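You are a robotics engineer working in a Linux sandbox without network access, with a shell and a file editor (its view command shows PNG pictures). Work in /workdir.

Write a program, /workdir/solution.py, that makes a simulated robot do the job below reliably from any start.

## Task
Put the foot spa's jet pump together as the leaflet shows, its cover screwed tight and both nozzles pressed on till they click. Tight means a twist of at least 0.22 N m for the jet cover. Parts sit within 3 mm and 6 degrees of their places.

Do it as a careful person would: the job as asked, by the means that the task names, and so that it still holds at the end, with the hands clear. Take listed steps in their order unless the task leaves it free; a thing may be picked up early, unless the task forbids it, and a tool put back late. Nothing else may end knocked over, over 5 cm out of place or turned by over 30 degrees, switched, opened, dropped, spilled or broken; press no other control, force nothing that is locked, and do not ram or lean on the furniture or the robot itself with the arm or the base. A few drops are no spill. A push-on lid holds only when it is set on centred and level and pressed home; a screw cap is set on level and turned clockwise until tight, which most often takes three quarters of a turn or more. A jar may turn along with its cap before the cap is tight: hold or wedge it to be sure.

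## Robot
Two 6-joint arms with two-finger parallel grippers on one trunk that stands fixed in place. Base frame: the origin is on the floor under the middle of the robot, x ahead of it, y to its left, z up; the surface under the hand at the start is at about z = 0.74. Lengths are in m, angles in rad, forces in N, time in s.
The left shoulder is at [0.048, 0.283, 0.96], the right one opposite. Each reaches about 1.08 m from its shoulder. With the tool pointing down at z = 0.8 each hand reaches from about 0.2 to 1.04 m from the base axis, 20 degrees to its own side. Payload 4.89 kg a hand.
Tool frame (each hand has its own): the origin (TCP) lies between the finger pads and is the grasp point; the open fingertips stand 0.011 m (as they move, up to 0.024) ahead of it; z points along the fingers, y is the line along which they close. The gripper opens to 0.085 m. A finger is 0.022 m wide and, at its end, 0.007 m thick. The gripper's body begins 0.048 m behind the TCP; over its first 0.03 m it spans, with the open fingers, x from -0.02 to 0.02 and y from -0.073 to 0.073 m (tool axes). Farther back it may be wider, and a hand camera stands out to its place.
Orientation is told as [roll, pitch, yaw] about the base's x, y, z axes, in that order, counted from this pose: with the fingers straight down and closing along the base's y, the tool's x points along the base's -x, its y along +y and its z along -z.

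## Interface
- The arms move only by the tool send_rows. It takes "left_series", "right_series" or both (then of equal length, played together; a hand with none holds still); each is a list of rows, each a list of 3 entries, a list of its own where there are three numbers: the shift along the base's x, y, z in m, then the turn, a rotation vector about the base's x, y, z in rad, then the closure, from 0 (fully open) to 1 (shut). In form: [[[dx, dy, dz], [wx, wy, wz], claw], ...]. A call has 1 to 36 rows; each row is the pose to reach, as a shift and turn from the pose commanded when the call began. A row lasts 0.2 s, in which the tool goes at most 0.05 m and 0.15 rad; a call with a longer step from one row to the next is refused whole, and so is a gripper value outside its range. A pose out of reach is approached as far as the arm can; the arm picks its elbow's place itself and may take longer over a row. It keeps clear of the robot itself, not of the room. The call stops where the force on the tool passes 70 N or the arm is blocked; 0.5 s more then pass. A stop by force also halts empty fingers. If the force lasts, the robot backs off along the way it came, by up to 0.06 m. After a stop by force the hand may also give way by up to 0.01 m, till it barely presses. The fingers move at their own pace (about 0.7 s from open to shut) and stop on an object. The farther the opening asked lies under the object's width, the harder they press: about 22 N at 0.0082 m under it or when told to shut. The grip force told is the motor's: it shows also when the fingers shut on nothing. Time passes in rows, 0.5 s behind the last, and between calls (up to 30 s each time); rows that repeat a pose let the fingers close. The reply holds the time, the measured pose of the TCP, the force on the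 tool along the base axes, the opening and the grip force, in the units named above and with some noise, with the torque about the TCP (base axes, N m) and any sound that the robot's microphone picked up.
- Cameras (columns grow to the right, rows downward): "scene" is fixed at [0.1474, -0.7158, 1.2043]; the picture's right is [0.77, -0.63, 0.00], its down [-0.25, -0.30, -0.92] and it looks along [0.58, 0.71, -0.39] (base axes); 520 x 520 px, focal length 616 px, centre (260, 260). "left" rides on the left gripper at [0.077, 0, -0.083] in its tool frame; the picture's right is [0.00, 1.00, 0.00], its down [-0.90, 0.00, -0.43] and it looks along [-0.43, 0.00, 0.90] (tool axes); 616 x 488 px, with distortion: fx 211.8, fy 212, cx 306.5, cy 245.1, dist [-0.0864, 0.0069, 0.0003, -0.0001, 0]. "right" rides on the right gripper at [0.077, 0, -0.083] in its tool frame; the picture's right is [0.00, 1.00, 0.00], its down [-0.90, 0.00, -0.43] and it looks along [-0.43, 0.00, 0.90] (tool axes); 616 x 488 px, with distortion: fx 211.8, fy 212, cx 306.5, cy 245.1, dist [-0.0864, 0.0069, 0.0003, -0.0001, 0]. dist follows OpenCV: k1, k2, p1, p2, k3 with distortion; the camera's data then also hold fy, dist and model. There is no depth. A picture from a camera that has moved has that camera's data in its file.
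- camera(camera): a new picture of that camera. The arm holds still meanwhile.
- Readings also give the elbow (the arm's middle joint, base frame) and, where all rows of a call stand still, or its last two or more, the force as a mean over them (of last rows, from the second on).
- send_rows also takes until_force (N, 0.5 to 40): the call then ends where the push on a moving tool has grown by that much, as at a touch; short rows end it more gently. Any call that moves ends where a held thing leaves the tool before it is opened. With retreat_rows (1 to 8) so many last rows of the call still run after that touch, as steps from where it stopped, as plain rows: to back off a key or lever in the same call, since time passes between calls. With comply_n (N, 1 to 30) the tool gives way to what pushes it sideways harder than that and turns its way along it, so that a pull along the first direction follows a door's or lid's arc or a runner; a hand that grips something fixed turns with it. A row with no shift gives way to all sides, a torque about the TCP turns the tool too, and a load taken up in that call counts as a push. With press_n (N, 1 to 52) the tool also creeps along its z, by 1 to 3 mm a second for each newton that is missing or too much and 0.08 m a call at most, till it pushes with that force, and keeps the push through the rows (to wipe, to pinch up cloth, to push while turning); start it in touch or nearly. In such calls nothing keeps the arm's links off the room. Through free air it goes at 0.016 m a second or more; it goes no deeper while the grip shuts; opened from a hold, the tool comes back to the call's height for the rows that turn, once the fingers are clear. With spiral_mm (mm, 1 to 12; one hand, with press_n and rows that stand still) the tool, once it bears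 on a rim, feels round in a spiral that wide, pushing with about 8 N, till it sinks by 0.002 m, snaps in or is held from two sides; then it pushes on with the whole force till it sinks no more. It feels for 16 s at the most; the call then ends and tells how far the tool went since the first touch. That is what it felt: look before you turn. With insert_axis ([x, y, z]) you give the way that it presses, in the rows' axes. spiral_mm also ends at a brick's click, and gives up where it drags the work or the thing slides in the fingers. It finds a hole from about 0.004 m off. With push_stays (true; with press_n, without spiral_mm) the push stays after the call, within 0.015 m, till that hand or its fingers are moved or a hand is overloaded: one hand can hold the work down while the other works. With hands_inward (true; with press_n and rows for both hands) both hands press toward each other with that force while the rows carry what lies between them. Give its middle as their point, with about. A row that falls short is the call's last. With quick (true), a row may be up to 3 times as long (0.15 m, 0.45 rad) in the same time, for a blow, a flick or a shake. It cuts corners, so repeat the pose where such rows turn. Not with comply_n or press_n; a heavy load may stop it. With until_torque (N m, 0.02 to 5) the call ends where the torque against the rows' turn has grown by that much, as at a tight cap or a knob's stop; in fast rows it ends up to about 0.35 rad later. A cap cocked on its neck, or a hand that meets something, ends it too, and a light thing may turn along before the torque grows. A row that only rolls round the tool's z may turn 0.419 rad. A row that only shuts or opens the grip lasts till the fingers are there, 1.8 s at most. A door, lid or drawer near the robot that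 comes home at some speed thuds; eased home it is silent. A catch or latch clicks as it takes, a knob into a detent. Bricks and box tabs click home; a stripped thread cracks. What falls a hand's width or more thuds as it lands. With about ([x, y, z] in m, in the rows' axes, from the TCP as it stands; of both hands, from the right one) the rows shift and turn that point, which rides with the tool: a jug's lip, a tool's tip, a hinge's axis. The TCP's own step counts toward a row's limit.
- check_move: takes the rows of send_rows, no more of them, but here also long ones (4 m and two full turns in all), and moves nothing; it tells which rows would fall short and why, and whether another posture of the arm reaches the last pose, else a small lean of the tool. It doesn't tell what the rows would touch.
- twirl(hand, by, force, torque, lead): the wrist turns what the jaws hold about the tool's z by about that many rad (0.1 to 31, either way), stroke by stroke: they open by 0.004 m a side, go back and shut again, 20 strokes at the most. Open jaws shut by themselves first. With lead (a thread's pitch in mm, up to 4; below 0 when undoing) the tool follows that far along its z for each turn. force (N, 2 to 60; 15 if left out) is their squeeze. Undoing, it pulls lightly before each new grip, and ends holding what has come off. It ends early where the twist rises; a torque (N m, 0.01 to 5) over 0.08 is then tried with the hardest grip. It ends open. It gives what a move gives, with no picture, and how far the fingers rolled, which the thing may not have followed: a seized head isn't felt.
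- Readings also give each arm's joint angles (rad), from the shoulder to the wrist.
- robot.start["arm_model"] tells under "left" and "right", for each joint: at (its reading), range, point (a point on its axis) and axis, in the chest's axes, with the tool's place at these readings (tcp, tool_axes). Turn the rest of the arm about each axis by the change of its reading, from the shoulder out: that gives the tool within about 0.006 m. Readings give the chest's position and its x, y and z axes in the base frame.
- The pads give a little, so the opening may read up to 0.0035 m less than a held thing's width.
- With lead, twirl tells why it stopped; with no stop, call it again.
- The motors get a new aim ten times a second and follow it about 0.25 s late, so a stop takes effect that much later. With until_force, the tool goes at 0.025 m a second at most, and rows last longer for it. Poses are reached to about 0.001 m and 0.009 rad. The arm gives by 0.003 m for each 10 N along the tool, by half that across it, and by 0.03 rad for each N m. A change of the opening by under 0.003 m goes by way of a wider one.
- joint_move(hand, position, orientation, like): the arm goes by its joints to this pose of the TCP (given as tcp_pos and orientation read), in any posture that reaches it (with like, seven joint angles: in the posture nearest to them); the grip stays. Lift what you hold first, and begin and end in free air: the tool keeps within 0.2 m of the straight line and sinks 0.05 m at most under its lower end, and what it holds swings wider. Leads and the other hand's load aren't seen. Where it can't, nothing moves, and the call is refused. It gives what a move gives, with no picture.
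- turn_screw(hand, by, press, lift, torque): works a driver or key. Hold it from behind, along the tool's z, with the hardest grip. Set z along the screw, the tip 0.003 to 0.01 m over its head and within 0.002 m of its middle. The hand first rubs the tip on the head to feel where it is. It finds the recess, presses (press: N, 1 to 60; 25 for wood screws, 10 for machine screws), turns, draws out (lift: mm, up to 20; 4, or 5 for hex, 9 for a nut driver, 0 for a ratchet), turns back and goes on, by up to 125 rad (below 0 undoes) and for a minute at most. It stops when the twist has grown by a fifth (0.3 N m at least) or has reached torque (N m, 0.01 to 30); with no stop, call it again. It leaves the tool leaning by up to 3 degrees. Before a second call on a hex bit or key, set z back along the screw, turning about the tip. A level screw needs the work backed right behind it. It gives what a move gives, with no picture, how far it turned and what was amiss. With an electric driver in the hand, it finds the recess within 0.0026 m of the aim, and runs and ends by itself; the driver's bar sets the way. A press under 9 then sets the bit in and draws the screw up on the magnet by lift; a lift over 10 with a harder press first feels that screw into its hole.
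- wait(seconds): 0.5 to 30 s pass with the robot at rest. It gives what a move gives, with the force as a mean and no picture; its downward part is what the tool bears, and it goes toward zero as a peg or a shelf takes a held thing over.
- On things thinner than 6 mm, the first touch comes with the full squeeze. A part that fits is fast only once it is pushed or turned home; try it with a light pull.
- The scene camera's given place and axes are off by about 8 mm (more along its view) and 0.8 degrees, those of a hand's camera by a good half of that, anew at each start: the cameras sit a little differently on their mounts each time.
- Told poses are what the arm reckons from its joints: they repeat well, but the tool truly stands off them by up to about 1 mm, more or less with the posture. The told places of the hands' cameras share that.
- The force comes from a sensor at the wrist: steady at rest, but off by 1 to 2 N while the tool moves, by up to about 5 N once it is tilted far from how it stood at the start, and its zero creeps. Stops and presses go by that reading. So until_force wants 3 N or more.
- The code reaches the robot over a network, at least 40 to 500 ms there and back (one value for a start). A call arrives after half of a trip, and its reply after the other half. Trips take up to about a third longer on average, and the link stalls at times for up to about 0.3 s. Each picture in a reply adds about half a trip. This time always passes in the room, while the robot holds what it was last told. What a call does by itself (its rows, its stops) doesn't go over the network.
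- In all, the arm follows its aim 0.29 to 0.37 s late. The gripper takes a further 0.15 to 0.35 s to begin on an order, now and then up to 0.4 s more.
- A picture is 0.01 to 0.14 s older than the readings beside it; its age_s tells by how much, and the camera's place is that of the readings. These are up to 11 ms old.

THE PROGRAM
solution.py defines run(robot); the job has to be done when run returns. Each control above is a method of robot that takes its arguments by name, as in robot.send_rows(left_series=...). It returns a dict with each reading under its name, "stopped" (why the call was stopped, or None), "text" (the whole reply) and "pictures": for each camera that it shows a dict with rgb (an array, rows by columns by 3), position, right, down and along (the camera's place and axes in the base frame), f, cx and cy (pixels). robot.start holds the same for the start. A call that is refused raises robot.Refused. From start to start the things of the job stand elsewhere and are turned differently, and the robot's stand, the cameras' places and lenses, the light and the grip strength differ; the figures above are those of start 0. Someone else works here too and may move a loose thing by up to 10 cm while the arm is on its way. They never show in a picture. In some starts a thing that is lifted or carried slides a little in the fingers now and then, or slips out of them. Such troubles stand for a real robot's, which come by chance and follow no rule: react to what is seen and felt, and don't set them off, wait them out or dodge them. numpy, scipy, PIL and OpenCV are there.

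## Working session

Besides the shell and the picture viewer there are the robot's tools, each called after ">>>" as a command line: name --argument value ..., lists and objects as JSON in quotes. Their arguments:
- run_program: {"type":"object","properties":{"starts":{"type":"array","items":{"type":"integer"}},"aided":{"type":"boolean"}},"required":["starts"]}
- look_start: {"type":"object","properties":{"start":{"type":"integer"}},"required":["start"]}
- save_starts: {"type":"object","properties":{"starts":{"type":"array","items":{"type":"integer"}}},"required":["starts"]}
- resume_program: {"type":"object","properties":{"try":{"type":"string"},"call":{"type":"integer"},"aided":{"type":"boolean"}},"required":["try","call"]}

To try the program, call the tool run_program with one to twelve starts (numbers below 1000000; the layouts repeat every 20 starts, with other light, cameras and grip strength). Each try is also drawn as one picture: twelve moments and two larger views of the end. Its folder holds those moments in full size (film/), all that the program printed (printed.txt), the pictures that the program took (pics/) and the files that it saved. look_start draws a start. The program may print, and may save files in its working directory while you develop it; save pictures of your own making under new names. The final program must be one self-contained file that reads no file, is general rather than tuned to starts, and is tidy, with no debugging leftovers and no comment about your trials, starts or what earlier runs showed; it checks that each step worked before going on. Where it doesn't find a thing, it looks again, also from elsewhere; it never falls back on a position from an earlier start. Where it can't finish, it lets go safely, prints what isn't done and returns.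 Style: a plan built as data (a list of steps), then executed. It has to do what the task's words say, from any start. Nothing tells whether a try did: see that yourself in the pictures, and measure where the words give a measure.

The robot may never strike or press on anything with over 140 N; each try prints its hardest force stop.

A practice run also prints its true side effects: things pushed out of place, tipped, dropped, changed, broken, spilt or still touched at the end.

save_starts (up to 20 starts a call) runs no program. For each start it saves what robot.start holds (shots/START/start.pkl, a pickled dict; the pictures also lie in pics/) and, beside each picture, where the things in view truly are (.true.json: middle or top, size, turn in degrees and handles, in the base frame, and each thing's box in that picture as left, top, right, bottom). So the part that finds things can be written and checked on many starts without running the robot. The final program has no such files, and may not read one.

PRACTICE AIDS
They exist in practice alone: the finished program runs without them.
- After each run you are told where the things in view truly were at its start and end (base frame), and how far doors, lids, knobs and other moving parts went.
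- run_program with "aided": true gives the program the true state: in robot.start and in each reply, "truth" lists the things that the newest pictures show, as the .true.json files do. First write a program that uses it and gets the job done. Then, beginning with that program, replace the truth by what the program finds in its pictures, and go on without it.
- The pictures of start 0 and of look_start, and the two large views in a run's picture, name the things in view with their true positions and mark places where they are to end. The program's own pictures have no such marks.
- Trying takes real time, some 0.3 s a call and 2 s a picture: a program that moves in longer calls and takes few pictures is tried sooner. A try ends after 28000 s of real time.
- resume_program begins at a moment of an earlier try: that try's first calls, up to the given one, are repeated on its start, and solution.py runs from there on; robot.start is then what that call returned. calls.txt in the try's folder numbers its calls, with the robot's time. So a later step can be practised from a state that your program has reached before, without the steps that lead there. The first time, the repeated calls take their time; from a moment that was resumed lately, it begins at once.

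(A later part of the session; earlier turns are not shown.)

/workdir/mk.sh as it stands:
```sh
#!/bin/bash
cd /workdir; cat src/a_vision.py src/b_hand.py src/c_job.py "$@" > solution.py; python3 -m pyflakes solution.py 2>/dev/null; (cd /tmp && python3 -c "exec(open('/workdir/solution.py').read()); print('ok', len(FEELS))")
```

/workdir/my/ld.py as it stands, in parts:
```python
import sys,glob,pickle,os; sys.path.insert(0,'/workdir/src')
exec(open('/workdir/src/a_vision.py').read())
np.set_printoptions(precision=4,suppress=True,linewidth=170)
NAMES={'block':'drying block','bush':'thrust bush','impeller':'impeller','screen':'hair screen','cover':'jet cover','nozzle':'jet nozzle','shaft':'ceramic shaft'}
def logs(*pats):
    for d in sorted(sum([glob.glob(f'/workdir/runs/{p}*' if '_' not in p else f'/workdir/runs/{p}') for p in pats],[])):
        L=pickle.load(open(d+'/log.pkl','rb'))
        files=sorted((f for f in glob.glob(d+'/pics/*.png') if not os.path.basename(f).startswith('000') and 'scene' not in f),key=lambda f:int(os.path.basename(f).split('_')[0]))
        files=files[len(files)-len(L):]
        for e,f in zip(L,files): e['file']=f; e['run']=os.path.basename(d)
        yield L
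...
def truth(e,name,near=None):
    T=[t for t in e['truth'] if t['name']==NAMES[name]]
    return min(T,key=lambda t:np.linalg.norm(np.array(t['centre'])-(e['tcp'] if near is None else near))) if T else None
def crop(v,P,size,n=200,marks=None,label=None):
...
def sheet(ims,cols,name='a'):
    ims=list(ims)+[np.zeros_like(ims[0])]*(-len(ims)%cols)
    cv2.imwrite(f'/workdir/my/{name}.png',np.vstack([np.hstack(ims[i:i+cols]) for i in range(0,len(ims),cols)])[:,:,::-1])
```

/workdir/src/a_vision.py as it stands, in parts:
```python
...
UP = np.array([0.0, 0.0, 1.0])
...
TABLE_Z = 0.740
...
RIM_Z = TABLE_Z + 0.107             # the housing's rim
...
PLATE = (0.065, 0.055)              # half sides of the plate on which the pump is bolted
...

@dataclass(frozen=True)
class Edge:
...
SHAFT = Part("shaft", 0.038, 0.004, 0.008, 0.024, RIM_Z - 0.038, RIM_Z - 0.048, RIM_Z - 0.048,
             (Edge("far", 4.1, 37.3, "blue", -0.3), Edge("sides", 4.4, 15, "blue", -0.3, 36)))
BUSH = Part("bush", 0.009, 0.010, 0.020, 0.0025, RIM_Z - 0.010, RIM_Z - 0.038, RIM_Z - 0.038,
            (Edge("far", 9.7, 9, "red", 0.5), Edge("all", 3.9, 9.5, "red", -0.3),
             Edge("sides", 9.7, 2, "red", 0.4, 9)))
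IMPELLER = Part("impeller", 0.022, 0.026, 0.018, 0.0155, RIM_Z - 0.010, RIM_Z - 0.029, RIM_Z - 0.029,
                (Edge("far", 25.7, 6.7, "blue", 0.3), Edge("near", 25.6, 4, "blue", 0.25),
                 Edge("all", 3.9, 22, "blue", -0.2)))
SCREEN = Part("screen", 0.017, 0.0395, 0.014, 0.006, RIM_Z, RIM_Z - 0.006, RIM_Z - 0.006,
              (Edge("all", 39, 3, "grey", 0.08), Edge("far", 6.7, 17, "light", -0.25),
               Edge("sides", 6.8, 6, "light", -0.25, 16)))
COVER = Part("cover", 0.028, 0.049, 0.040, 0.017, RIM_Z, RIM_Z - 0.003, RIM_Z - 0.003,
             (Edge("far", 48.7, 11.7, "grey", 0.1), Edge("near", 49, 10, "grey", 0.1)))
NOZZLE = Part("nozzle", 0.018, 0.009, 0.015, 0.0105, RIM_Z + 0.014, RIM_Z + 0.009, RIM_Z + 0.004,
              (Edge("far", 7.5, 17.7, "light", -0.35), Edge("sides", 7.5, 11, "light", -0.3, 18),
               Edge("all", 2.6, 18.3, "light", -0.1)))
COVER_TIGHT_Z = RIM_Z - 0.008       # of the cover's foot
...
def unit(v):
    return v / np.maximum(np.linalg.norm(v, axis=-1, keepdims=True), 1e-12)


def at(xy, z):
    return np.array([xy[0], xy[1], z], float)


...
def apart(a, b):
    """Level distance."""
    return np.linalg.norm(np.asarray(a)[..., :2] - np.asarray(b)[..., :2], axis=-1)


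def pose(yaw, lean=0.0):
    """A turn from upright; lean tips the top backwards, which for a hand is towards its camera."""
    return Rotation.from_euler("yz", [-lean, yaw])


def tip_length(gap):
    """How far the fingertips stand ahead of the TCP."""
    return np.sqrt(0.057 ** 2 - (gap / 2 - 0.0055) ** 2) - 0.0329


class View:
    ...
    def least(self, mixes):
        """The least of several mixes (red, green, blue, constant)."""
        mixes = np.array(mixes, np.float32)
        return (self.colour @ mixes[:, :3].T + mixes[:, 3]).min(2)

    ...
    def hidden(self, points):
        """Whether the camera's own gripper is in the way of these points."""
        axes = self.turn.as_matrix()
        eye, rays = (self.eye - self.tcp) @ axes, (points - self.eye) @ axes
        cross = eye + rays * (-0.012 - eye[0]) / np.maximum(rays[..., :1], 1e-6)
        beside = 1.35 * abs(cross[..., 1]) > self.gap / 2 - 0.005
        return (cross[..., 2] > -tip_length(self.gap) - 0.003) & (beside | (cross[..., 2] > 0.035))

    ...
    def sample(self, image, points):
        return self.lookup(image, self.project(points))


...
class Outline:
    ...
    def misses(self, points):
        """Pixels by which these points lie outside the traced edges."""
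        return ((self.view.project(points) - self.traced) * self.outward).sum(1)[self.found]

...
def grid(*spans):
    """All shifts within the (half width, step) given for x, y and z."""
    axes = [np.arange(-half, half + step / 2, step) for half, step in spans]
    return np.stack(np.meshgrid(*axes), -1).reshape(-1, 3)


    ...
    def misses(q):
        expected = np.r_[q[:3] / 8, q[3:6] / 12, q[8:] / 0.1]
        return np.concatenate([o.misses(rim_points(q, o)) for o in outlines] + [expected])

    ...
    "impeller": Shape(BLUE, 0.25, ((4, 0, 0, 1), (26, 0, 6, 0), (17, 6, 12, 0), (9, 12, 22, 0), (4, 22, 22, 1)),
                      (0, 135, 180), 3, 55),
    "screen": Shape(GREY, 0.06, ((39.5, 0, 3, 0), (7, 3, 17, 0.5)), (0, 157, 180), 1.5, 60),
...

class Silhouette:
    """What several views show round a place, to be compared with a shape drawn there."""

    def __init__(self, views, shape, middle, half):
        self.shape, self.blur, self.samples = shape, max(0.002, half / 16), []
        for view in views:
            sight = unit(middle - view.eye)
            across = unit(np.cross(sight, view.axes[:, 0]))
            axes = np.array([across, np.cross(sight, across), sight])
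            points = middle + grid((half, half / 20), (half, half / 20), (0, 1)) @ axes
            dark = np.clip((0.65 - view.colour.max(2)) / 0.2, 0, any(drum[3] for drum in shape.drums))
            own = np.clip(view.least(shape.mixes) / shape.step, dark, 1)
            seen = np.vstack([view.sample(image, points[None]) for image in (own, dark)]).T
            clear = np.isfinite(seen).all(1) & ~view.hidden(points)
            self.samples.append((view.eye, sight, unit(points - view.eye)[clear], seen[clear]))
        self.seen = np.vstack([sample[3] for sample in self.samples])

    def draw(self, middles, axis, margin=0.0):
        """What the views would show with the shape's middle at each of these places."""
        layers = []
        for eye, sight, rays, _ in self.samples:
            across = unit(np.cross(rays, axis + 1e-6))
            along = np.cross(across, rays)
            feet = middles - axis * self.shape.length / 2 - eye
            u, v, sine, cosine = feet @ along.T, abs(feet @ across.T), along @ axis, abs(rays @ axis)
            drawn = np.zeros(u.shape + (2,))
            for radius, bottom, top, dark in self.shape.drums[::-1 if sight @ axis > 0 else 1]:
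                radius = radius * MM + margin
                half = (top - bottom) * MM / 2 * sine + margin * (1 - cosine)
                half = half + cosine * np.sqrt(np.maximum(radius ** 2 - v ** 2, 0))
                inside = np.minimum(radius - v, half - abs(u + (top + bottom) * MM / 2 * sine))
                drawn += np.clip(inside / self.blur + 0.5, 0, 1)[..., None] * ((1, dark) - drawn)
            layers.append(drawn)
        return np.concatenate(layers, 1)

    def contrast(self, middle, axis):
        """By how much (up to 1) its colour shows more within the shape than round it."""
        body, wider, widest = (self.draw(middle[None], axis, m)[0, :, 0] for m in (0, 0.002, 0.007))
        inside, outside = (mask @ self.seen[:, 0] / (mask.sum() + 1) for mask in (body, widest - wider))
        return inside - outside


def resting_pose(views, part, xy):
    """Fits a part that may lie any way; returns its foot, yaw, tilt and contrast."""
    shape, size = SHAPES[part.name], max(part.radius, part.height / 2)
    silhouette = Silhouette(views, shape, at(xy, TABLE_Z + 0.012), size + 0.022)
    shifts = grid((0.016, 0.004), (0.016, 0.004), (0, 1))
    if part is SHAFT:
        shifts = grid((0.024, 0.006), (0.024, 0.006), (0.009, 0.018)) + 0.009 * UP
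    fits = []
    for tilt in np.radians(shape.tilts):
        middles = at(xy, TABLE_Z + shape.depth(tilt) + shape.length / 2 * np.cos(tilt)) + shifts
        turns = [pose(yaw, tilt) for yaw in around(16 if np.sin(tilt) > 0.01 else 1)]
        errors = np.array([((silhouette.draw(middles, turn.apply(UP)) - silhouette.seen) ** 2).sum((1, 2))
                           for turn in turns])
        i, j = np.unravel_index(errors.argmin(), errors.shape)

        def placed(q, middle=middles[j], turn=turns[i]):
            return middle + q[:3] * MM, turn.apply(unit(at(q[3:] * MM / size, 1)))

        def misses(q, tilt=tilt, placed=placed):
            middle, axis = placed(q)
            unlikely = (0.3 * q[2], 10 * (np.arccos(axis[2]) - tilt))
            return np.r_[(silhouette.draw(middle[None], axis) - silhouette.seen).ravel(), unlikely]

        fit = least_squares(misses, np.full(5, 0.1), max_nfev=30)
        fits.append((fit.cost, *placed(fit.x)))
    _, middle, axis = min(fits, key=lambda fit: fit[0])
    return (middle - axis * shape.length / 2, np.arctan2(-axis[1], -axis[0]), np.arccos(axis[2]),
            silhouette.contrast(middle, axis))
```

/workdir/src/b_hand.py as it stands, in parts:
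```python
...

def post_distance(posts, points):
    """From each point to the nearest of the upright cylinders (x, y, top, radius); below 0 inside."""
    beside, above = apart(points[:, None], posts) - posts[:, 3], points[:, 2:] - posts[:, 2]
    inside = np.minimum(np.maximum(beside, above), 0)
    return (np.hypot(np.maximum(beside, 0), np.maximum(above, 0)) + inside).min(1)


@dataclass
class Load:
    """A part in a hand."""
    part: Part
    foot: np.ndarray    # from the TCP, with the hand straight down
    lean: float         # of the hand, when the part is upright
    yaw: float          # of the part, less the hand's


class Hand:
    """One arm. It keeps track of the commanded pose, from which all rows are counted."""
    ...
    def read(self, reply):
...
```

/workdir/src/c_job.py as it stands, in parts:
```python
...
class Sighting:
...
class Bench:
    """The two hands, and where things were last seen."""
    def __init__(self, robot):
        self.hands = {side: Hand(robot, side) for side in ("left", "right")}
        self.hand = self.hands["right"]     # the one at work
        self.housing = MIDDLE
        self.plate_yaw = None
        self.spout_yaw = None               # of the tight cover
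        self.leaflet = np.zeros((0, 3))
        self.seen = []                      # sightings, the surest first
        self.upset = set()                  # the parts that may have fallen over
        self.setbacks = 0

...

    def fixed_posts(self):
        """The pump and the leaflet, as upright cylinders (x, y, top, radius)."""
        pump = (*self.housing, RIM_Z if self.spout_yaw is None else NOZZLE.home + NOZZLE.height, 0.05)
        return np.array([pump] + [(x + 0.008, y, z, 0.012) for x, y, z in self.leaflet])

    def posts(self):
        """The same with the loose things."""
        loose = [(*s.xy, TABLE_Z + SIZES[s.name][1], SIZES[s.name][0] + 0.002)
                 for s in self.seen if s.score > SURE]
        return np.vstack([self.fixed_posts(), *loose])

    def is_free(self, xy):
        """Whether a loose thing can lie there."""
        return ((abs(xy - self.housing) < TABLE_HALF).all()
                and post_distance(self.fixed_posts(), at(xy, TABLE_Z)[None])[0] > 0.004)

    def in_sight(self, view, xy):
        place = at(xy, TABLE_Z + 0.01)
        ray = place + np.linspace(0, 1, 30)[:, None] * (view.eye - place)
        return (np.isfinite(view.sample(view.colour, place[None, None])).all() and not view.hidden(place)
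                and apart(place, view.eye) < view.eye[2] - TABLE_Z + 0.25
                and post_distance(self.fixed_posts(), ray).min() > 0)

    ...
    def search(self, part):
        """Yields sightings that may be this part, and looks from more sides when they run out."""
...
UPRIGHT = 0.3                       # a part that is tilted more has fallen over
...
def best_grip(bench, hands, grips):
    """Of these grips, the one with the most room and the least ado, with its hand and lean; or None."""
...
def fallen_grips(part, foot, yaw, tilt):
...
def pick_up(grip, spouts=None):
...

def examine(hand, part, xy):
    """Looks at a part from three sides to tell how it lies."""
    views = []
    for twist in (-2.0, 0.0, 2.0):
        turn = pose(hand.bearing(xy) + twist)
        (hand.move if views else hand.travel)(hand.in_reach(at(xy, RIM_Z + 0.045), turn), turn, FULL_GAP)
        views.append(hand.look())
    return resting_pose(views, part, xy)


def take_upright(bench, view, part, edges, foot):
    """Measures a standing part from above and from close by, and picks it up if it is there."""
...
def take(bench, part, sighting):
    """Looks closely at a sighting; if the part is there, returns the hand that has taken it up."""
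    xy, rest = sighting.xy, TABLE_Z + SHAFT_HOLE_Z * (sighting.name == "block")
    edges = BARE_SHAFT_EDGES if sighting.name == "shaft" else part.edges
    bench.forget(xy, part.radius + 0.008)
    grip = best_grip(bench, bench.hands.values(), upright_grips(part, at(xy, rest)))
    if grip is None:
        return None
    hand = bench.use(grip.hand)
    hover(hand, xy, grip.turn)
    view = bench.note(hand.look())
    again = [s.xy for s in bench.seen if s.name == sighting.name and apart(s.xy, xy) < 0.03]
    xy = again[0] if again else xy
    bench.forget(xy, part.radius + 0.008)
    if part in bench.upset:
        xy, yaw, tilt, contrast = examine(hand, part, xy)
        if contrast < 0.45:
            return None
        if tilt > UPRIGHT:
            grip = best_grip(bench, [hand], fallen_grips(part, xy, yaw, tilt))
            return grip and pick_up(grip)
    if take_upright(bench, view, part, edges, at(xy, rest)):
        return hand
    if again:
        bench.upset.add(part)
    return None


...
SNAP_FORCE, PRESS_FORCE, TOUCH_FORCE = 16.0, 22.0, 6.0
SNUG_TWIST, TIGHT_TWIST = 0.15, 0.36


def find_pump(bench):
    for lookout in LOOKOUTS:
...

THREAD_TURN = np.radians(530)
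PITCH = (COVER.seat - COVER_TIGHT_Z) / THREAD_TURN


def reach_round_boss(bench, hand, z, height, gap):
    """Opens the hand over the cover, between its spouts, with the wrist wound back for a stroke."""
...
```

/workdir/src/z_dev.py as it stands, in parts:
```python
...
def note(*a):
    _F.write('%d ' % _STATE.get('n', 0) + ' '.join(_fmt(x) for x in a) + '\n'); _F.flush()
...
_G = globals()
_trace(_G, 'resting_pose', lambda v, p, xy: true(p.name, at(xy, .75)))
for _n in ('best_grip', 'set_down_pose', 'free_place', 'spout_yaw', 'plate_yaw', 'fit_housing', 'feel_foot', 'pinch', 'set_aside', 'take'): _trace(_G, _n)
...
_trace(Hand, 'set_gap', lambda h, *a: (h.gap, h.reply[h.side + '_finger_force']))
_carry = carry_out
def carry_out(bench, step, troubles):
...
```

```bash
cd /workdir && awk '/==== press the second/{p=1} p' runs/017_start17/notes.txt | grep "LANDED\|take\|resting\|free_place" | head -24 | cut -c1-170
```

```text
574 resting_pose ((. . .) nozzle [0.934 0.134]) -> ([0.9348 0.1345 0.739] 0.8735 0.0811 0.8561) ((0.935 0.133 0.749) 166 0)
582 take (. nozzle (nozzle [0.934 0.132] 0.8438)) -> left 
582 free_place (. left 0.15 [-0.0004 0 0.0354]) -> ([0.81 0.23 0.74] -0.0742) 
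600 resting_pose ((. . .) nozzle [0.81 0.228]) -> ([0.8101 0.2287 0.7388] -1.427 0.0216 0.833) ((0.81 0.229 0.749) 173 0)
608 take (. nozzle (nozzle [0.81 0.23] 1)) -> left 
608 free_place (. left -1.45 [0 0 0.055]) -> ([0.81 0.29 0.74] 1.505) 
627 LANDED nozzle ((0.767 0.138 0.749) -123 90)
651 resting_pose ((. . .) nozzle [0.774 0.136]) -> ([0.7765 0.1203 0.752] -1.121 1.492 0.2152) ((0.767 0.138 0.749) -123 90)
651 take (. nozzle (nozzle [0.768 0.128] 0.6986)) -> None 
669 resting_pose ((. . .) nozzle [0.772 0.136]) -> ([0.7751 0.1202 0.7504] -1.231 1.504 0.2264) ((0.767 0.138 0.749) -123 90)
669 take (. nozzle (nozzle [0.772 0.136] 0.6983)) -> None 
694 resting_pose ((. . .) nozzle [0.774 0.138]) -> ([0.7761 0.1209 0.7513] -1.145 1.472 0.235) ((0.767 0.138 0.749) -123 90)
694 take (. nozzle (nozzle [0.772 0.156] 0.6321)) -> None 
714 resting_pose ((. . .) nozzle [0.774 0.136]) -> ([0.7766 0.1203 0.7521] -1.118 1.485 0.2195) ((0.767 0.138 0.749) -123 90)
714 take (. nozzle (nozzle [0.77 0.13] 0.7529)) -> None 
728 resting_pose ((. . .) nozzle [0.772 0.136]) -> ([0.7753 0.1201 0.7494] -1.211 1.48 0.2133) ((0.767 0.138 0.749) -123 90)
728 take (. nozzle (nozzle [0.768 0.128] 0.704)) -> None 
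760 resting_pose ((. . .) nozzle [0.772 0.136]) -> ([0.7755 0.1199 0.7506] -1.202 1.451 0.208) ((0.767 0.138 0.749) -123 90)
760 take (. nozzle (nozzle [0.774 0.148] 0.6048)) -> None 
780 resting_pose ((. . .) nozzle [0.77 0.13]) -> ([0.7767 0.1205 0.7513] -1.142 1.459 0.2239) ((0.767 0.138 0.749) -123 90)
780 take (. nozzle (nozzle [0.77 0.13] 0.7523)) -> None 
794 resting_pose ((. . .) nozzle [0.774 0.136]) -> ([0.7765 0.1202 0.7522] -1.12 1.49 0.2213) ((0.767 0.138 0.749) -123 90)
794 take (. nozzle (nozzle [0.768 0.128] 0.7029)) -> None 
827 resting_pose ((. . .) nozzle [0.774 0.138]) -> ([0.7771 0.1206 0.7517] -1.1 1.471 0.229) ((0.767 0.138 0.749) -123 90)
```

```bash
cd /workdir && cat > my/ed.py <<'E'
class Ed:
    def __init__(s,p): s.p='/workdir/src/'+p; s.s=open(s.p).read()
    def rep(s,a,b):
        assert s.s.count(a)==1,(s.s.count(a),a); s.s=s.s.replace(a,b)
    def cut(s,a,b,new):
        i=s.s.index(a); j=s.s.index(b,i) if b else len(s.s); s.s=s.s[:i]+new+s.s[j:]
    def save(s): open(s.p,'w').write(s.s)
E
python3 - <<'E'
exec(open('/workdir/my/ed.py').read())
e=Ed('a_vision.py')
e.cut('class Silhouette:','    def draw(self','''class Silhouette:
    """What several views show round a place, to be compared with a shape drawn there.

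    Clutter are the known things as posts; where they show, the shape's colour means little.
    """

    def __init__(self, views, shape, middle, half, clutter):
        self.shape, self.blur, self.samples = shape, max(0.002, half / 16), []
        seen, weights = [], []
        for view in views:
            sight = unit(middle - view.eye)
            across = unit(np.cross(sight, view.axes[:, 0]))
            axes = np.array([across, np.cross(sight, across), sight])
            points = middle + grid((half, half / 20), (half, half / 20), (0, 1)) @ axes
            dark = np.clip((0.65 - view.colour.max(2)) / 0.2, 0, any(drum[3] for drum in shape.drums))
            own = np.clip(view.least(shape.mixes) / shape.step, dark, 1)
            values = np.vstack([view.sample(image, points[None]) for image in (own, dark)]).T
            hit = first_hit(clutter, view.eye, points)
            clear = np.isfinite(values).all(1) & ~view.hidden(points) & (hit < middle[2] + 0.02)
            self.samples.append((view.eye, sight, unit(points - view.eye)[clear]))
            seen.append(values[clear])
            weights.append(np.where(hit[clear] > 0, 0.2, 1))
        self.seen, self.weights = np.vstack(seen), np.concatenate(weights)

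''')
e.rep('for eye, sight, rays, _ in self.samples','for eye, sight, rays in self.samples')
e.cut('    def contrast(self','def resting_pose','''    def misses(self, middles, axis):
        lacking = self.draw(middles, axis) - self.seen
        return np.maximum(lacking, lacking * self.weights[:, None]).reshape(len(middles), -1)

    def contrast(self, middle, axis):
        """By how much (up to 1) its colour shows more within the shape than round it."""
        body, wider, widest = (self.draw(middle[None], axis, m)[0, :, 0] for m in (0, 0.002, 0.007))
        own, border = self.seen[:, 0], widest - wider
        return body @ own / (body.sum() + 1) - border @ (own * self.weights) / (border.sum() + 1)


''')
e.rep('def resting_pose(views, part, xy):','def resting_pose(views, part, xy, clutter):')
e.rep('size + 0.022)','size + 0.022, clutter)')
e.rep('''np.array([((silhouette.draw(middles, turn.apply(UP)) - silhouette.seen) ** 2).sum((1, 2))
                           for turn in turns])''','''np.array([(silhouette.misses(middles, turn.apply(UP)) ** 2).sum(1) for turn in turns])''')
e.rep('(silhouette.draw(middle[None], axis) - silhouette.seen).ravel()','silhouette.misses(middle[None], axis)[0]')
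e.rep('(0, 135, 180), 3, 55','(0, 90, 135, 180), 3, 55')
e.rep('''def tip_length(gap):''','''def post_distance(posts, points):
    """From each point to the nearest post, an upright cylinder (x, y, top, radius); below 0 inside."""
    beside, above = apart(points[:, None], posts) - posts[:, 3], points[:, 2:] - posts[:, 2]
    inside = np.minimum(np.maximum(beside, above), 0)
    return (np.hypot(np.maximum(beside, 0), np.maximum(above, 0)) + inside).min(1)


def first_hit(posts, eye, points):
    """The z at which the line of sight through each point first meets a post; 0 if it meets none."""
    slopes, hit = (points - eye) / (points - eye)[:, 2:], np.zeros(len(points))
    for z in np.arange(TABLE_Z, eye[2], 0.006):
        if (tall := posts[posts[:, 2] > z]).size:
            hit[post_distance(tall, eye + slopes * (z - eye[2])) < 0.002] = z
    return hit


def tip_length(gap):''')
e.save()
e=Ed('b_hand.py'); e.cut('def post_distance','@dataclass',''); e.save()
e=Ed('c_job.py')
e.cut('    def fixed_posts','    def posts(','''    def fixed_posts(self):
        """The pump, its plate and the leaflet, as posts."""
        pump = (*self.housing, RIM_Z if self.spout_yaw is None else NOZZLE.home + NOZZLE.height, 0.05)
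        tiles = grid(*((half - 0.011, (half - 0.011) / 3) for half in PLATE), (0, 1))
        plate = at(self.housing, TABLE_Z + 0.004) + pose(self.plate_yaw).apply(tiles)
        return np.array([pump] + [(*point, 0.012) for point in (*plate, *self.leaflet + (0.008, 0, 0))])

''')
e.rep('self.plate_yaw = None','self.plate_yaw = 0.0')
e.rep('at(xy, TABLE_Z)[None])[0] > 0.004','at(xy, TABLE_Z + 0.01)[None])[0] > 0.004')
e.rep('''        ray = place + np.linspace(0, 1, 30)[:, None] * (view.eye - place)
''','')
e.rep('post_distance(self.fixed_posts(), ray).min() > 0)','first_hit(self.fixed_posts(), view.eye, place[None])[0] < place[2])')
e.rep('''def examine(hand, part, xy):
    """Looks at a part from three sides to tell how it lies."""
    views = []
''','''def examine(bench, part, xy):
    """Looks at a part from three sides to tell how it lies."""
    hand, posts, views = bench.hand, bench.posts(), []
''')
e.rep('return resting_pose(views, part, xy)','return resting_pose(views, part, xy, posts[apart(posts, xy) < 0.17])')
e.cut('''        xy, yaw, tilt, contrast = examine''','    if take_upright(','''        foot, yaw, tilt, contrast = examine(bench, part, xy)
        if contrast > 0.5 and tilt > UPRIGHT:
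            grip = best_grip(bench, [hand], fallen_grips(part, foot, yaw, tilt))
            return grip and pick_up(grip)
        if contrast > 0.35 and tilt < UPRIGHT:
            xy = foot
''')
e.save()
E
cat > my/t6.py <<'E'
exec(open('/workdir/my/ld.py').read()); exec(open('/workdir/src/b_hand.py').read()); exec(open('/workdir/src/c_job.py').read())
import re,time
from multiprocessing import Pool
def job(a):
    E,xy=a; name=E[0]['tag'][1]; part={p.name:p for p in (SHAFT,BUSH,IMPELLER,SCREEN,COVER,NOZZLE)}[name]
    b=Bench.__new__(Bench); b.housing=E[0]['housing']; b.plate_yaw=np.pi/2; b.spout_yaw=1 if name=='nozzle' else None; b.leaflet=np.zeros((0,3)); b.seen=[]
    T={(t['name'],tuple(t['centre'])):t for e in E for t in e['truth']}.values()
    for t in T:
        n=[k for k,v in NAMES.items() if v==t['name']]
        if n and t['centre'][2]<.78 and apart(t['centre'],xy)>part.radius+.008 and not(n[0]==name and apart(t['centre'],xy)<.06): b.seen.append(Sighting(n[0],np.array(t['centre'][:2]),1))
    P=b.posts(); V=[view(e) for e in E]; t0=time.time(); foot,yaw,tilt,c=resting_pose(V,part,xy,P[apart(P,xy)<.17])
    mid=foot+pose(yaw,tilt).apply(UP)*part.height/2; t=min((t for t in T if t['name']==NAMES[name]),key=lambda t:np.linalg.norm(t['centre']-mid),default=None)
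    err=np.linalg.norm(t['centre']-mid)*1e3 if t else 999
    return E[0]['run'],E[0]['n'],name,round(err,1),round(np.degrees(tilt)),t and t['tilt'],round(c,2),round(time.time()-t0,1)
J=[]
for L in logs(*sys.argv[1:]):
    ex=[e for e in L if e['tag'][0]=='examine']; N=open('runs/'+L[0]['run']+'/notes.txt').read(); done=[]
    for i in range(0,len(ex)-2,3):
        m=re.search(r'\n%d resting_pose \(\(\. \. \.\) \w+ \[(\S+) ([^\]]+)\]'%ex[i+2]['n'],N)
        if m:
            xy=np.array([float(m[1]),float(m[2])])
            if sum(apart(xy,d)<.02 and n==ex[i]['tag'][1] for d,n in done)<2: J.append((ex[i:i+3],xy)); done.append((xy,ex[i]['tag'][1]))
R=Pool(8).map(job,J); good=[r for r in R if r[3]<3 and min(abs(r[4]-r[5]),abs(180-r[4]-r[5]) if r[2] in('shaft','bush') else 99)<12]
print(len(R),len(good),'min contrast fallen',min(r[6] for r in good if r[4]>20),'t',max(r[7] for r in R))
for r in R:
    if r not in good and (r[3]<50 or r[6]>.35): print(*r)
E
OMP_NUM_THREADS=1 python3 my/t6.py 015 017
```

```text
130 85 min contrast fallen 0.62 t 7.9
015_start1 187 shaft 999 2 None 0.56 5.4
015_start1 677 nozzle 3.4 3 180 0.51 4.2
015_start2 240 impeller 3.2 1 0 0.91 7.9
015_start5 264 shaft 794.6 55 90 0.42 5.2
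015_start5 559 shaft 794.5 56 90 0.43 4.9
017_start0 187 bush 999 1 None 0.91 2.5
017_start1 165 bush 3.2 90 90 0.75 2.6
017_start1 617 nozzle 3.6 88 90 0.76 3.4
017_start17 647 nozzle 4.2 85 90 0.75 2.9
017_start17 665 nozzle 4.1 83 90 0.75 3.0
017_start3 63 shaft 8.3 80 58 0.6 5.3
017_start5 224 impeller 7.1 85 90 0.68 4.4
```

```bash
cd /workdir && cat > my/t7.py <<'E'
exec(open('/workdir/my/ld.py').read())
ims=[]
for run,n,name in (('017_start3',63,'shaft'),('017_start17',647,'nozzle'),('017_start1',617,'nozzle'),('017_start5',224,'impeller')):
    L=next(logs(run))
    for e in L:
        if n<=e['n']<=n+4:
            t=truth(e,name); ims.append(crop(view(e),np.array(t['centre']) if t else at(e['tcp'],.75),.09,160))
sheet(ims,6)
E
python3 my/t7.py
```

```text
(no output)
```

View /workdir/my/a.png

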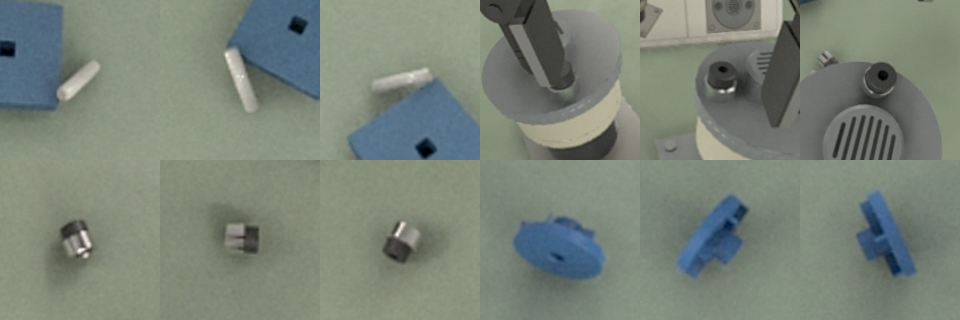

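```bash
cd /workdir && python3 - <<'E'
exec(open('/workdir/my/ed.py').read())
e=Ed('c_job.py')
e.rep('''THREAD_TURN = np.radians(530)
PITCH = (COVER.seat - COVER_TIGHT_Z) / THREAD_TURN


''','')
e.rep('''SNUG_TWIST, TIGHT_TWIST = 0.15, 0.36
''','''SNUG_TWIST, TIGHT_TWIST = 0.15, 0.36
THREAD_TURN = np.radians(533)       # from where the cover is set on until it is tight
PITCH = (COVER.seat - COVER_TIGHT_Z) / THREAD_TURN
''')
e.save()
e=Ed('z_dev.py')
e.rep("lambda v, p, xy:","lambda v, p, xy, c:")
e.rep("_carry = carry_out","""_play = Hand.play
def _play2(h, shift, *a, **k):
    load, p0, g0 = h.load, h.pos, h.gap
    if load and not hasattr(load, 't0'): load.t0, load.p0 = _STATE['t'], h.pos
    try: return _play(h, shift, *a, **k)
    except Trouble as t:
        if load and not h.load: note('SLIP', load.part, 'dt', _STATE['t'] - load.t0, 'way', h.pos - load.p0, 'to pump', apart(h.pos, h.housing), 'shift', shift)
        raise
Hand.play = _play2
_carry = carry_out""")
e.save()
E
./mk.sh src/z_dev.py
```

```text
ok 23
```

>>> run_program --starts '[4,48,60,61,62,63,64,65,66,67,68,69]' --aided true

```text
start 4: the program ran to its end; ended at 481 s after 262 calls; force stops 0; side effects: none; picture: runs/018_start4/film.png
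truly, at the start (base frame, m): ceramic shaft middle [0.792, 0.133, 0.765], turned -63.0 degrees; thrust bush middle [0.601, 0.081, 0.744], turned -151.0 degrees; impeller middle [0.618, 0.201, 0.751], turned -119.0 degrees; hair screen middle [0.728, -0.1, 0.748], turned -44.0 degrees; jet cover middle [0.749, -0.248, 0.754], turned -101.0 degrees; jet nozzle middle [0.543, -0.059, 0.749], turned 19.0 degrees; jet nozzle middle [0.52, -0.103, 0.749], turned 153.0 degrees; drying block middle [0.792, 0.133, 0.749], turned -63.0 degrees
truly, at the end (base frame, m): impeller middle [0.707, 0.06, 0.829], turned -127.0 degrees; hair screen middle [0.707, 0.06, 0.85], turned -29.0 degrees; jet cover middle [0.707, 0.06, 0.853], turned 89.0 degrees; jet nozzle middle [0.708, 0.096, 0.86], turned 70.0 degrees; jet nozzle middle [0.706, 0.024, 0.86], turned -140.0 degrees
The jet pump is assembled.

start 48: the program ran to its end; ended at 483 s after 248 calls; force stops 0; side effects: none; picture: runs/018_start48/film.png
truly, at the start (base frame, m): ceramic shaft middle [0.798, 0.068, 0.765], turned -108.0 degrees; thrust bush middle [0.703, 0.107, 0.744], turned -7.0 degrees; impeller middle [0.706, 0.235, 0.751], turned -141.0 degrees; hair screen middle [0.816, -0.357, 0.748], turned 84.0 degrees; jet cover middle [0.82, -0.211, 0.754], turned 0.0 degrees; jet nozzle middle [0.593, 0.013, 0.749], turned -120.0 degrees; jet nozzle middle [0.587, -0.176, 0.749], turned -38.0 degrees
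truly, at the end (base frame, m): impeller middle [0.707, -0.04, 0.829], turned -167.0 degrees; jet cover middle [0.707, -0.04, 0.853], turned -92.0 degrees; jet nozzle middle [0.706, -0.076, 0.86], turned -55.0 degrees; jet nozzle middle [0.708, -0.004, 0.86], turned 38.0 degrees
The jet pump is assembled.

start 60: the program ran to its end; ended at 478 s after 272 calls; force stops 0; side effects: none; picture: runs/018_start60/film.png
truly, at the start (base frame, m): ceramic shaft middle [0.705, 0.116, 0.765], turned -80.0 degrees; thrust bush middle [0.683, 0.189, 0.744], turned 89.0 degrees; impeller middle [0.812, 0.211, 0.751], turned 168.0 degrees; hair screen middle [0.897, 0.035, 0.748], turned -107.0 degrees; jet cover middle [0.674, -0.395, 0.754], turned -150.0 degrees; jet nozzle middle [0.813, -0.164, 0.749], turned -127.0 degrees; jet nozzle middle [0.756, -0.108, 0.749], turned -92.0 degrees; drying block middle [0.705, 0.116, 0.749], turned -80.0 degrees
truly, at the end (base frame, m): hair screen middle [0.757, 0.01, 0.85], turned -101.0 degrees; jet cover middle [0.757, 0.01, 0.853], turned 86.0 degrees; jet nozzle middle [0.76, 0.046, 0.86], turned -64.0 degrees
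The jet pump is assembled.

start 61: the program ran to its end; ended at 511 s after 260 calls; force stops 0; side effects: none; picture: runs/018_start61/film.png
truly, at the start (base frame, m): ceramic shaft middle [0.546, 0.113, 0.765], turned -98.0 degrees; thrust bush middle [0.607, 0.38, 0.744], turned 48.0 degrees; impeller middle [0.784, 0.25, 0.751], turned -108.0 degrees; hair screen middle [0.659, -0.134, 0.748], turned -138.0 degrees; jet cover middle [0.695, -0.304, 0.754], turned 173.0 degrees; jet nozzle middle [0.529, -0.254, 0.749], turned -89.0 degrees; jet nozzle middle [0.749, -0.095, 0.749], turned -107.0 degrees; drying block middle [0.546, 0.113, 0.749], turned -98.0 degrees; leaflet middle [0.969, 0.04, 0.873], turned -93.0 degrees
truly, at the end (base frame, m): impeller middle [0.657, 0.06, 0.829], turned -132.0 degrees; jet cover middle [0.657, 0.06, 0.853], turned 91.0 degrees; jet nozzle middle [0.657, 0.096, 0.86], turned 2.0 degrees; jet nozzle middle [0.657, 0.024, 0.86], turned -24.0 degrees
The jet pump is assembled.

start 62: the program ran to its end; ended at 421 s after 232 calls; force stops 0; side effects: none; picture: runs/018_start62/film.png
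truly, at the start (base frame, m): ceramic shaft middle [0.775, 0.241, 0.765], turned -74.0 degrees; thrust bush middle [0.894, 0.065, 0.744], turned 30.0 degrees; impeller middle [0.607, 0.105, 0.751], turned 168.0 degrees; hair screen middle [0.64, -0.012, 0.748], turned 5.0 degrees; jet cover middle [0.856, -0.073, 0.754], turned 43.0 degrees; jet nozzle middle [0.733, -0.084, 0.749], turned 26.0 degrees; jet nozzle middle [0.792, -0.215, 0.749], turned 108.0 degrees; drying block middle [0.775, 0.241, 0.749], turned -74.0 degrees
truly, at the end (base frame, m): impeller middle [0.757, 0.06, 0.829], turned 174.0 degrees; hair screen middle [0.757, 0.06, 0.85], turned 10.0 degrees; jet cover middle [0.757, 0.06, 0.853], turned -93.0 degrees; jet nozzle middle [0.759, 0.096, 0.86], turned 102.0 degrees; jet nozzle middle [0.755, 0.024, 0.86], turned -164.0 degrees
The jet pump is assembled.

start 63: the program ran to its end; ended at 489 s after 245 calls; force stops 0; side effects: none; picture: runs/018_start63/film.png
truly, at the start (base frame, m): ceramic shaft middle [0.58, 0.239, 0.765], turned -124.0 degrees; thrust bush middle [0.602, 0.019, 0.744], turned 91.0 degrees; impeller middle [0.712, -0.014, 0.751], turned 170.0 degrees; hair screen middle [0.806, 0.277, 0.748], turned 132.0 degrees; jet cover middle [0.669, -0.122, 0.754], turned 73.0 degrees; jet nozzle middle [0.835, 0.105, 0.749], turned 56.0 degrees; jet nozzle middle [0.766, -0.122, 0.749], turned 73.0 degrees; drying block middle [0.58, 0.239, 0.749], turned -124.0 degrees
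truly, at the end (base frame, m): jet cover middle [0.707, 0.11, 0.853], turned -92.0 degrees; jet nozzle middle [0.706, 0.074, 0.86], turned -82.0 degrees; jet nozzle middle [0.708, 0.146, 0.86], turned 153.0 degrees
The jet pump is assembled.

start 64: the program ran to its end; ended at 404 s after 230 calls; force stops 0; side effects: none; picture: runs/018_start64/film.png
truly, at the start (base frame, m): ceramic shaft middle [0.792, 0.133, 0.765], turned -63.0 degrees; thrust bush middle [0.601, 0.082, 0.744], turned -151.0 degrees; impeller middle [0.618, 0.201, 0.751], turned -119.0 degrees; hair screen middle [0.728, -0.099, 0.748], turned -44.0 degrees; jet cover middle [0.749, -0.248, 0.754], turned -101.0 degrees; jet nozzle middle [0.543, -0.058, 0.749], turned 19.0 degrees; jet nozzle middle [0.52, -0.103, 0.749], turned 153.0 degrees; drying block middle [0.792, 0.133, 0.749], turned -63.0 degrees
truly, at the end (base frame, m): impeller middle [0.707, 0.06, 0.829], turned -126.0 degrees; hair screen middle [0.707, 0.061, 0.85], turned -28.0 degrees; jet cover middle [0.707, 0.06, 0.853], turned 91.0 degrees; jet nozzle middle [0.706, 0.096, 0.86], turned 74.0 degrees; jet nozzle middle [0.708, 0.024, 0.86], turned -138.0 degrees
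The jet pump is assembled.

start 65: the program ran to its end; ended at 428 s after 231 calls; force stops 0; side effects: none; picture: runs/018_start65/film.png
truly, at the start (base frame, m): ceramic shaft middle [0.666, 0.135, 0.765], turned -92.0 degrees; thrust bush middle [0.657, 0.203, 0.744], turned 137.0 degrees; impeller middle [0.823, 0.209, 0.751], turned -131.0 degrees; hair screen middle [0.81, -0.044, 0.748], turned -80.0 degrees; jet cover middle [0.761, -0.349, 0.754], turned 52.0 degrees; jet nozzle middle [0.815, -0.21, 0.749], turned 25.0 degrees; jet nozzle middle [0.57, -0.22, 0.749], turned 158.0 degrees; drying block middle [0.666, 0.135, 0.749], turned -92.0 degrees
truly, at the end (base frame, m): hair screen middle [0.707, -0.04, 0.85], turned 40.0 degrees; jet cover middle [0.707, -0.04, 0.853], turned -90.0 degrees; jet nozzle middle [0.707, -0.004, 0.86], turned 105.0 degrees; jet nozzle middle [0.707, -0.076, 0.86], turned -123.0 degrees
The jet pump is assembled.

start 66: the program ran to its end; ended at 448 s after 239 calls; force stops 0; side effects: none; picture: runs/018_start66/film.png
truly, at the start (base frame, m): ceramic shaft middle [0.558, 0.139, 0.765], turned -86.0 degrees; thrust bush middle [0.65, 0.393, 0.744], turned 87.0 degrees; impeller middle [0.803, 0.295, 0.751], turned -127.0 degrees; hair screen middle [0.752, -0.119, 0.748], turned 132.0 degrees; jet cover middle [0.797, 0.023, 0.754], turned -53.0 degrees; jet nozzle middle [0.612, -0.017, 0.749], turned 73.0 degrees; jet nozzle middle [0.69, -0.302, 0.749], turned 97.0 degrees; drying block middle [0.558, 0.139, 0.749], turned -86.0 degrees; leaflet middle [0.981, 0.11, 0.873], turned -90.0 degrees
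truly, at the end (base frame, m): impeller middle [0.658, 0.11, 0.829], turned -142.0 degrees; jet cover middle [0.657, 0.11, 0.853], turned -91.0 degrees; jet nozzle middle [0.658, 0.146, 0.86], turned 140.0 degrees; jet nozzle middle [0.656, 0.074, 0.86], turned -173.0 degrees
The jet pump is assembled.

start 67: the program ran to its end; ended at 412 s after 230 calls; force stops 0; side effects: none; picture: runs/018_start67/film.png
truly, at the start (base frame, m): ceramic shaft middle [0.737, 0.265, 0.765], turned -55.0 degrees; thrust bush middle [0.793, 0.082, 0.744], turned -6.0 degrees; impeller middle [0.498, 0.276, 0.751], turned 9.0 degrees; hair screen middle [0.549, 0.075, 0.748], turned 148.0 degrees; jet cover middle [0.706, -0.05, 0.754], turned -32.0 degrees; jet nozzle middle [0.815, -0.046, 0.749], turned -25.0 degrees; jet nozzle middle [0.582, -0.269, 0.749], turned 111.0 degrees; drying block middle [0.737, 0.265, 0.749], turned -55.0 degrees
truly, at the end (base frame, m): jet cover middle [0.657, 0.16, 0.853], turned 90.0 degrees; jet nozzle middle [0.657, 0.124, 0.86], turned 42.0 degrees; jet nozzle middle [0.657, 0.196, 0.86], turned -159.0 degrees; pleated filter middle [0.602, -0.845, 0.751], turned -90.0 degrees
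The jet pump is assembled.

start 68: the program ran to its end; ended at 437 s after 231 calls; force stops 0; side effects: none; picture: runs/018_start68/film.png
truly, at the start (base frame, m): ceramic shaft middle [0.798, 0.068, 0.765], turned -108.0 degrees; thrust bush middle [0.703, 0.107, 0.744], turned -7.0 degrees; impeller middle [0.706, 0.235, 0.751], turned -141.0 degrees; hair screen middle [0.816, -0.357, 0.748], turned 84.0 degrees; jet cover middle [0.82, -0.211, 0.754], turned 0.0 degrees; jet nozzle middle [0.593, 0.013, 0.749], turned -120.0 degrees; jet nozzle middle [0.587, -0.176, 0.749], turned -38.0 degrees; drying block middle [0.798, 0.068, 0.749], turned -108.0 degrees
truly, at the end (base frame, m): impeller middle [0.707, -0.04, 0.829], turned -167.0 degrees; jet cover middle [0.707, -0.04, 0.853], turned -90.0 degrees; jet nozzle middle [0.707, -0.004, 0.86], turned -53.0 degrees; jet nozzle middle [0.707, -0.076, 0.86], turned 40.0 degrees
The jet pump is assembled.

start 69: the program ran to its end; ended at 556 s after 274 calls; force stops 0; side effects: none; picture: runs/018_start69/film.png
truly, at the start (base frame, m): ceramic shaft middle [0.734, 0.288, 0.765], turned -102.0 degrees; thrust bush middle [0.701, 0.201, 0.744], turned -124.0 degrees; impeller middle [0.925, 0.251, 0.751], turned -56.0 degrees; hair screen middle [0.617, 0.054, 0.748], turned -68.0 degrees; jet cover middle [0.882, -0.038, 0.754], turned 94.0 degrees; jet nozzle middle [0.715, -0.15, 0.749], turned 179.0 degrees; jet nozzle middle [0.73, -0.041, 0.749], turned -62.0 degrees; drying block middle [0.734, 0.288, 0.749], turned -102.0 degrees
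truly, at the end (base frame, m): jet cover middle [0.757, 0.11, 0.853], turned -93.0 degrees; jet nozzle middle [0.759, 0.146, 0.86], turned 112.0 degrees; jet nozzle middle [0.755, 0.074, 0.86], turned -131.0 degrees
The jet pump is assembled.
```

```bash
cd /workdir && cat > my/sum.py <<'E'
import sys,glob,re
for d in sorted(sum([glob.glob(f'/workdir/runs/{p}*') for p in sys.argv[1:]],[])):
    N=open(d+'/notes.txt').read(); out=[]
    for sec in N.split('====')[4:12]:
        f=re.findall(r'-> True .*\(foot (\S+)\)\)',sec); h=re.findall(r'feel_foot .* -> (\S+)',sec)
        out.append('/'.join(x[2:].ljust(4,'0') for x in f if float(x)>.78)+'>'+'/'.join(x[2:].ljust(4,'0') for x in h))
    t=re.findall(r'tighten .*-> (\w+) \((\S+)',N)
    print(d.split('/')[-1].replace('_start',':'),' '.join(out),' '.join(a[0]+b[:4] for a,b in t),'snaps',N.count('snap'))
    for l in re.findall(r'.*SLIP.*',N): print('    ',l)
E
python3 my/sum.py 012 014 018
```

```text
012:0 7989>7986 8088>8087 8179>8178 8408>8407 8436>8437 >8438/8393 8569/8506>8514 8578/8514>8514 F0.3 T0.39 snaps 2
012:17 7990>7985 8091>8086 8178>8177 8410>8405 8436>8434 >8433/8388 8571/8512>8508 8575/8511>8509 T0.39 snaps 2
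012:19 7990>7989 8083>8091 8178>8178 8410>8413 8438>ne00/8438 >8439/8396 8573/8511>8516 8577/8514>8514 T0.4 snaps 2
012:4 7998>7983 8087>8081 >ne00/ne00/ne00/ne00/ne00  snaps 0
014:41 7989>7988 8089>8089 8179>8179 8439>8413 8443>8440 >8439/8396 8574/8513>8513 8571/8513>8513 T0.36 snaps 2
014:42 7991>7989 8093>8089 8182>8180 8410>8408 8439>8438 >8439/8394 8566/8508>8512 8573/8513>8512 T0.41 snaps 2
014:43 7987>7989 8092>8090 8179>8179 8411>8408 8442>8439 >8439/8393 8575/8515>8515 8571/8510>8511 T0.38 snaps 2
014:45 8000>7991 8090>8092 8179>8183 8410>8412 8441>8441 >8438/8397 8573/8511>8514 8574/8513>8516 T0.39 snaps 2
014:46 7987>7987 8090>8087 8181>8177 8410>8412 8437>8439 >8438/8395 8573/8514>8514 8573/8511>ne00/8513 T0.41 snaps 2
014:47 7990>7994 8070>8091 8182>8182 8429>8411 8439>8438 >8440/8395 8566/8503>8512 8572/8509>8511 T0.37 snaps 2
014:48 7990>7992 8090>ne00/8091 8179>8180 8462/8466/8410>8410 8438>8438 >8439/8393 8570/8509>8514 >ne00/ne00/ne00/ne00/ne00 T0.38 snaps 1
014:49 7988>8000 8093>8099 8177>8191 8411>8419 8442>8448 >8449/8402 8575/8511>8521 8568/8513>8525/8521 T0.43 snaps 2
014:51 7991>7988 8087>ne00/8083 8181>8180 8408>8404 8437>8430 >8432/8389 8571/8512>8503 8570/8511>8505 T0.4 snaps 2
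014:52 7990>7988 8089>ne00/8090 8178>8182 8411>8407 8440>8436 >8439/8392 8568/8502>8506 8573/8505>8511 F0.34 T0.39 snaps 2
014:56 7991>7988 8089>8091 8180>8182 8406>ne00/8412 8439>8434 >8433/8388 8572/8511>8510 8591/8590/8577/8512>8510 T0.39 snaps 2
014:58 7993>7987 8372/8371/8092>ne00/8097 8182>8179 8411>8418 8440>8443 >8444/8397 8569/8514>8518 8577/8518>8516 T0.38 snaps 2
018:4 7987>7982 8091>8081 8176>8172 8479/8524/8512>8445/8446/8408 8438>8435 >8436/8391 8570/8507>8488 8574/8513>8510 T0.37 snaps 2
018:48 8075/8089/7989>7989 8091>8090 8180>8180 8460/8464/8409>8411 8471/8499/8485>8437 >8437/8393 8571/8513>8512 8573/8512>8513 T0.38 snaps 2
018:60 7990>7995 8091>8096 8180>8184 8408>8415 8439>8432 >8430/8387 8571/8511>8506 8572/8513>8507 F0.3 T0.41 snaps 2
018:61 7987>7984 8090>8086 8179>8178 8448/8458/8449/8452/8459/8454/8457/8443/8448/8458/8411>8409 8436>8439 >8439/8394 8573/8512>8511 8574/8510>8512 T0.38 snaps 2
018:62 7988>7977 8091>8079 8181>8167 8409>8399 8436>8448 >8447/8403 8573/8512>8521 8581/8513>8520 T0.41 snaps 2
018:63 8000>7997 8090>8101 8180>8189 8406>8417 8443>8450 >8449/8405 8572/8513>8515 8571/8512>8522 T0.39 snaps 2
018:64 7990>7986 8092>8090 8182>8181 8413>8413 8438>8441 >8443/8394 8572/8513>8515 8579/8513>8515 T0.39 snaps 2
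018:65 7989>7989 8091>8092 8181>8182 8416>8413 8440>8437 >8437/8389 8573/8512>8512 8572/8512>8510 T0.38 snaps 2
018:66 8075/8092/7991>7995 8090>8096 8181>8185 8415>8413 8440>8440 >8439/8397 8572/8511>8517 8570/8510>8515 T0.4 snaps 2
018:67 7989>7990 8089>8091 8181>8181 8407>8411 8441>8437 >8439/8393 8569/8509>8504 8574/8514>8503 T0.39 snaps 2
018:68 7988>7991 8088>8093 8181>8182 8411>8413 8439>8437 >8436/8395 8576/8514>8516 8575/8512>8515 T0.41 snaps 2
018:69 7991>7990 8090>8088 8179>8176 8435>8408 8438>8432 >8437/8392 8566/8505>8511 8567/8509>8511 F0.32 T0.41 snaps 2
```

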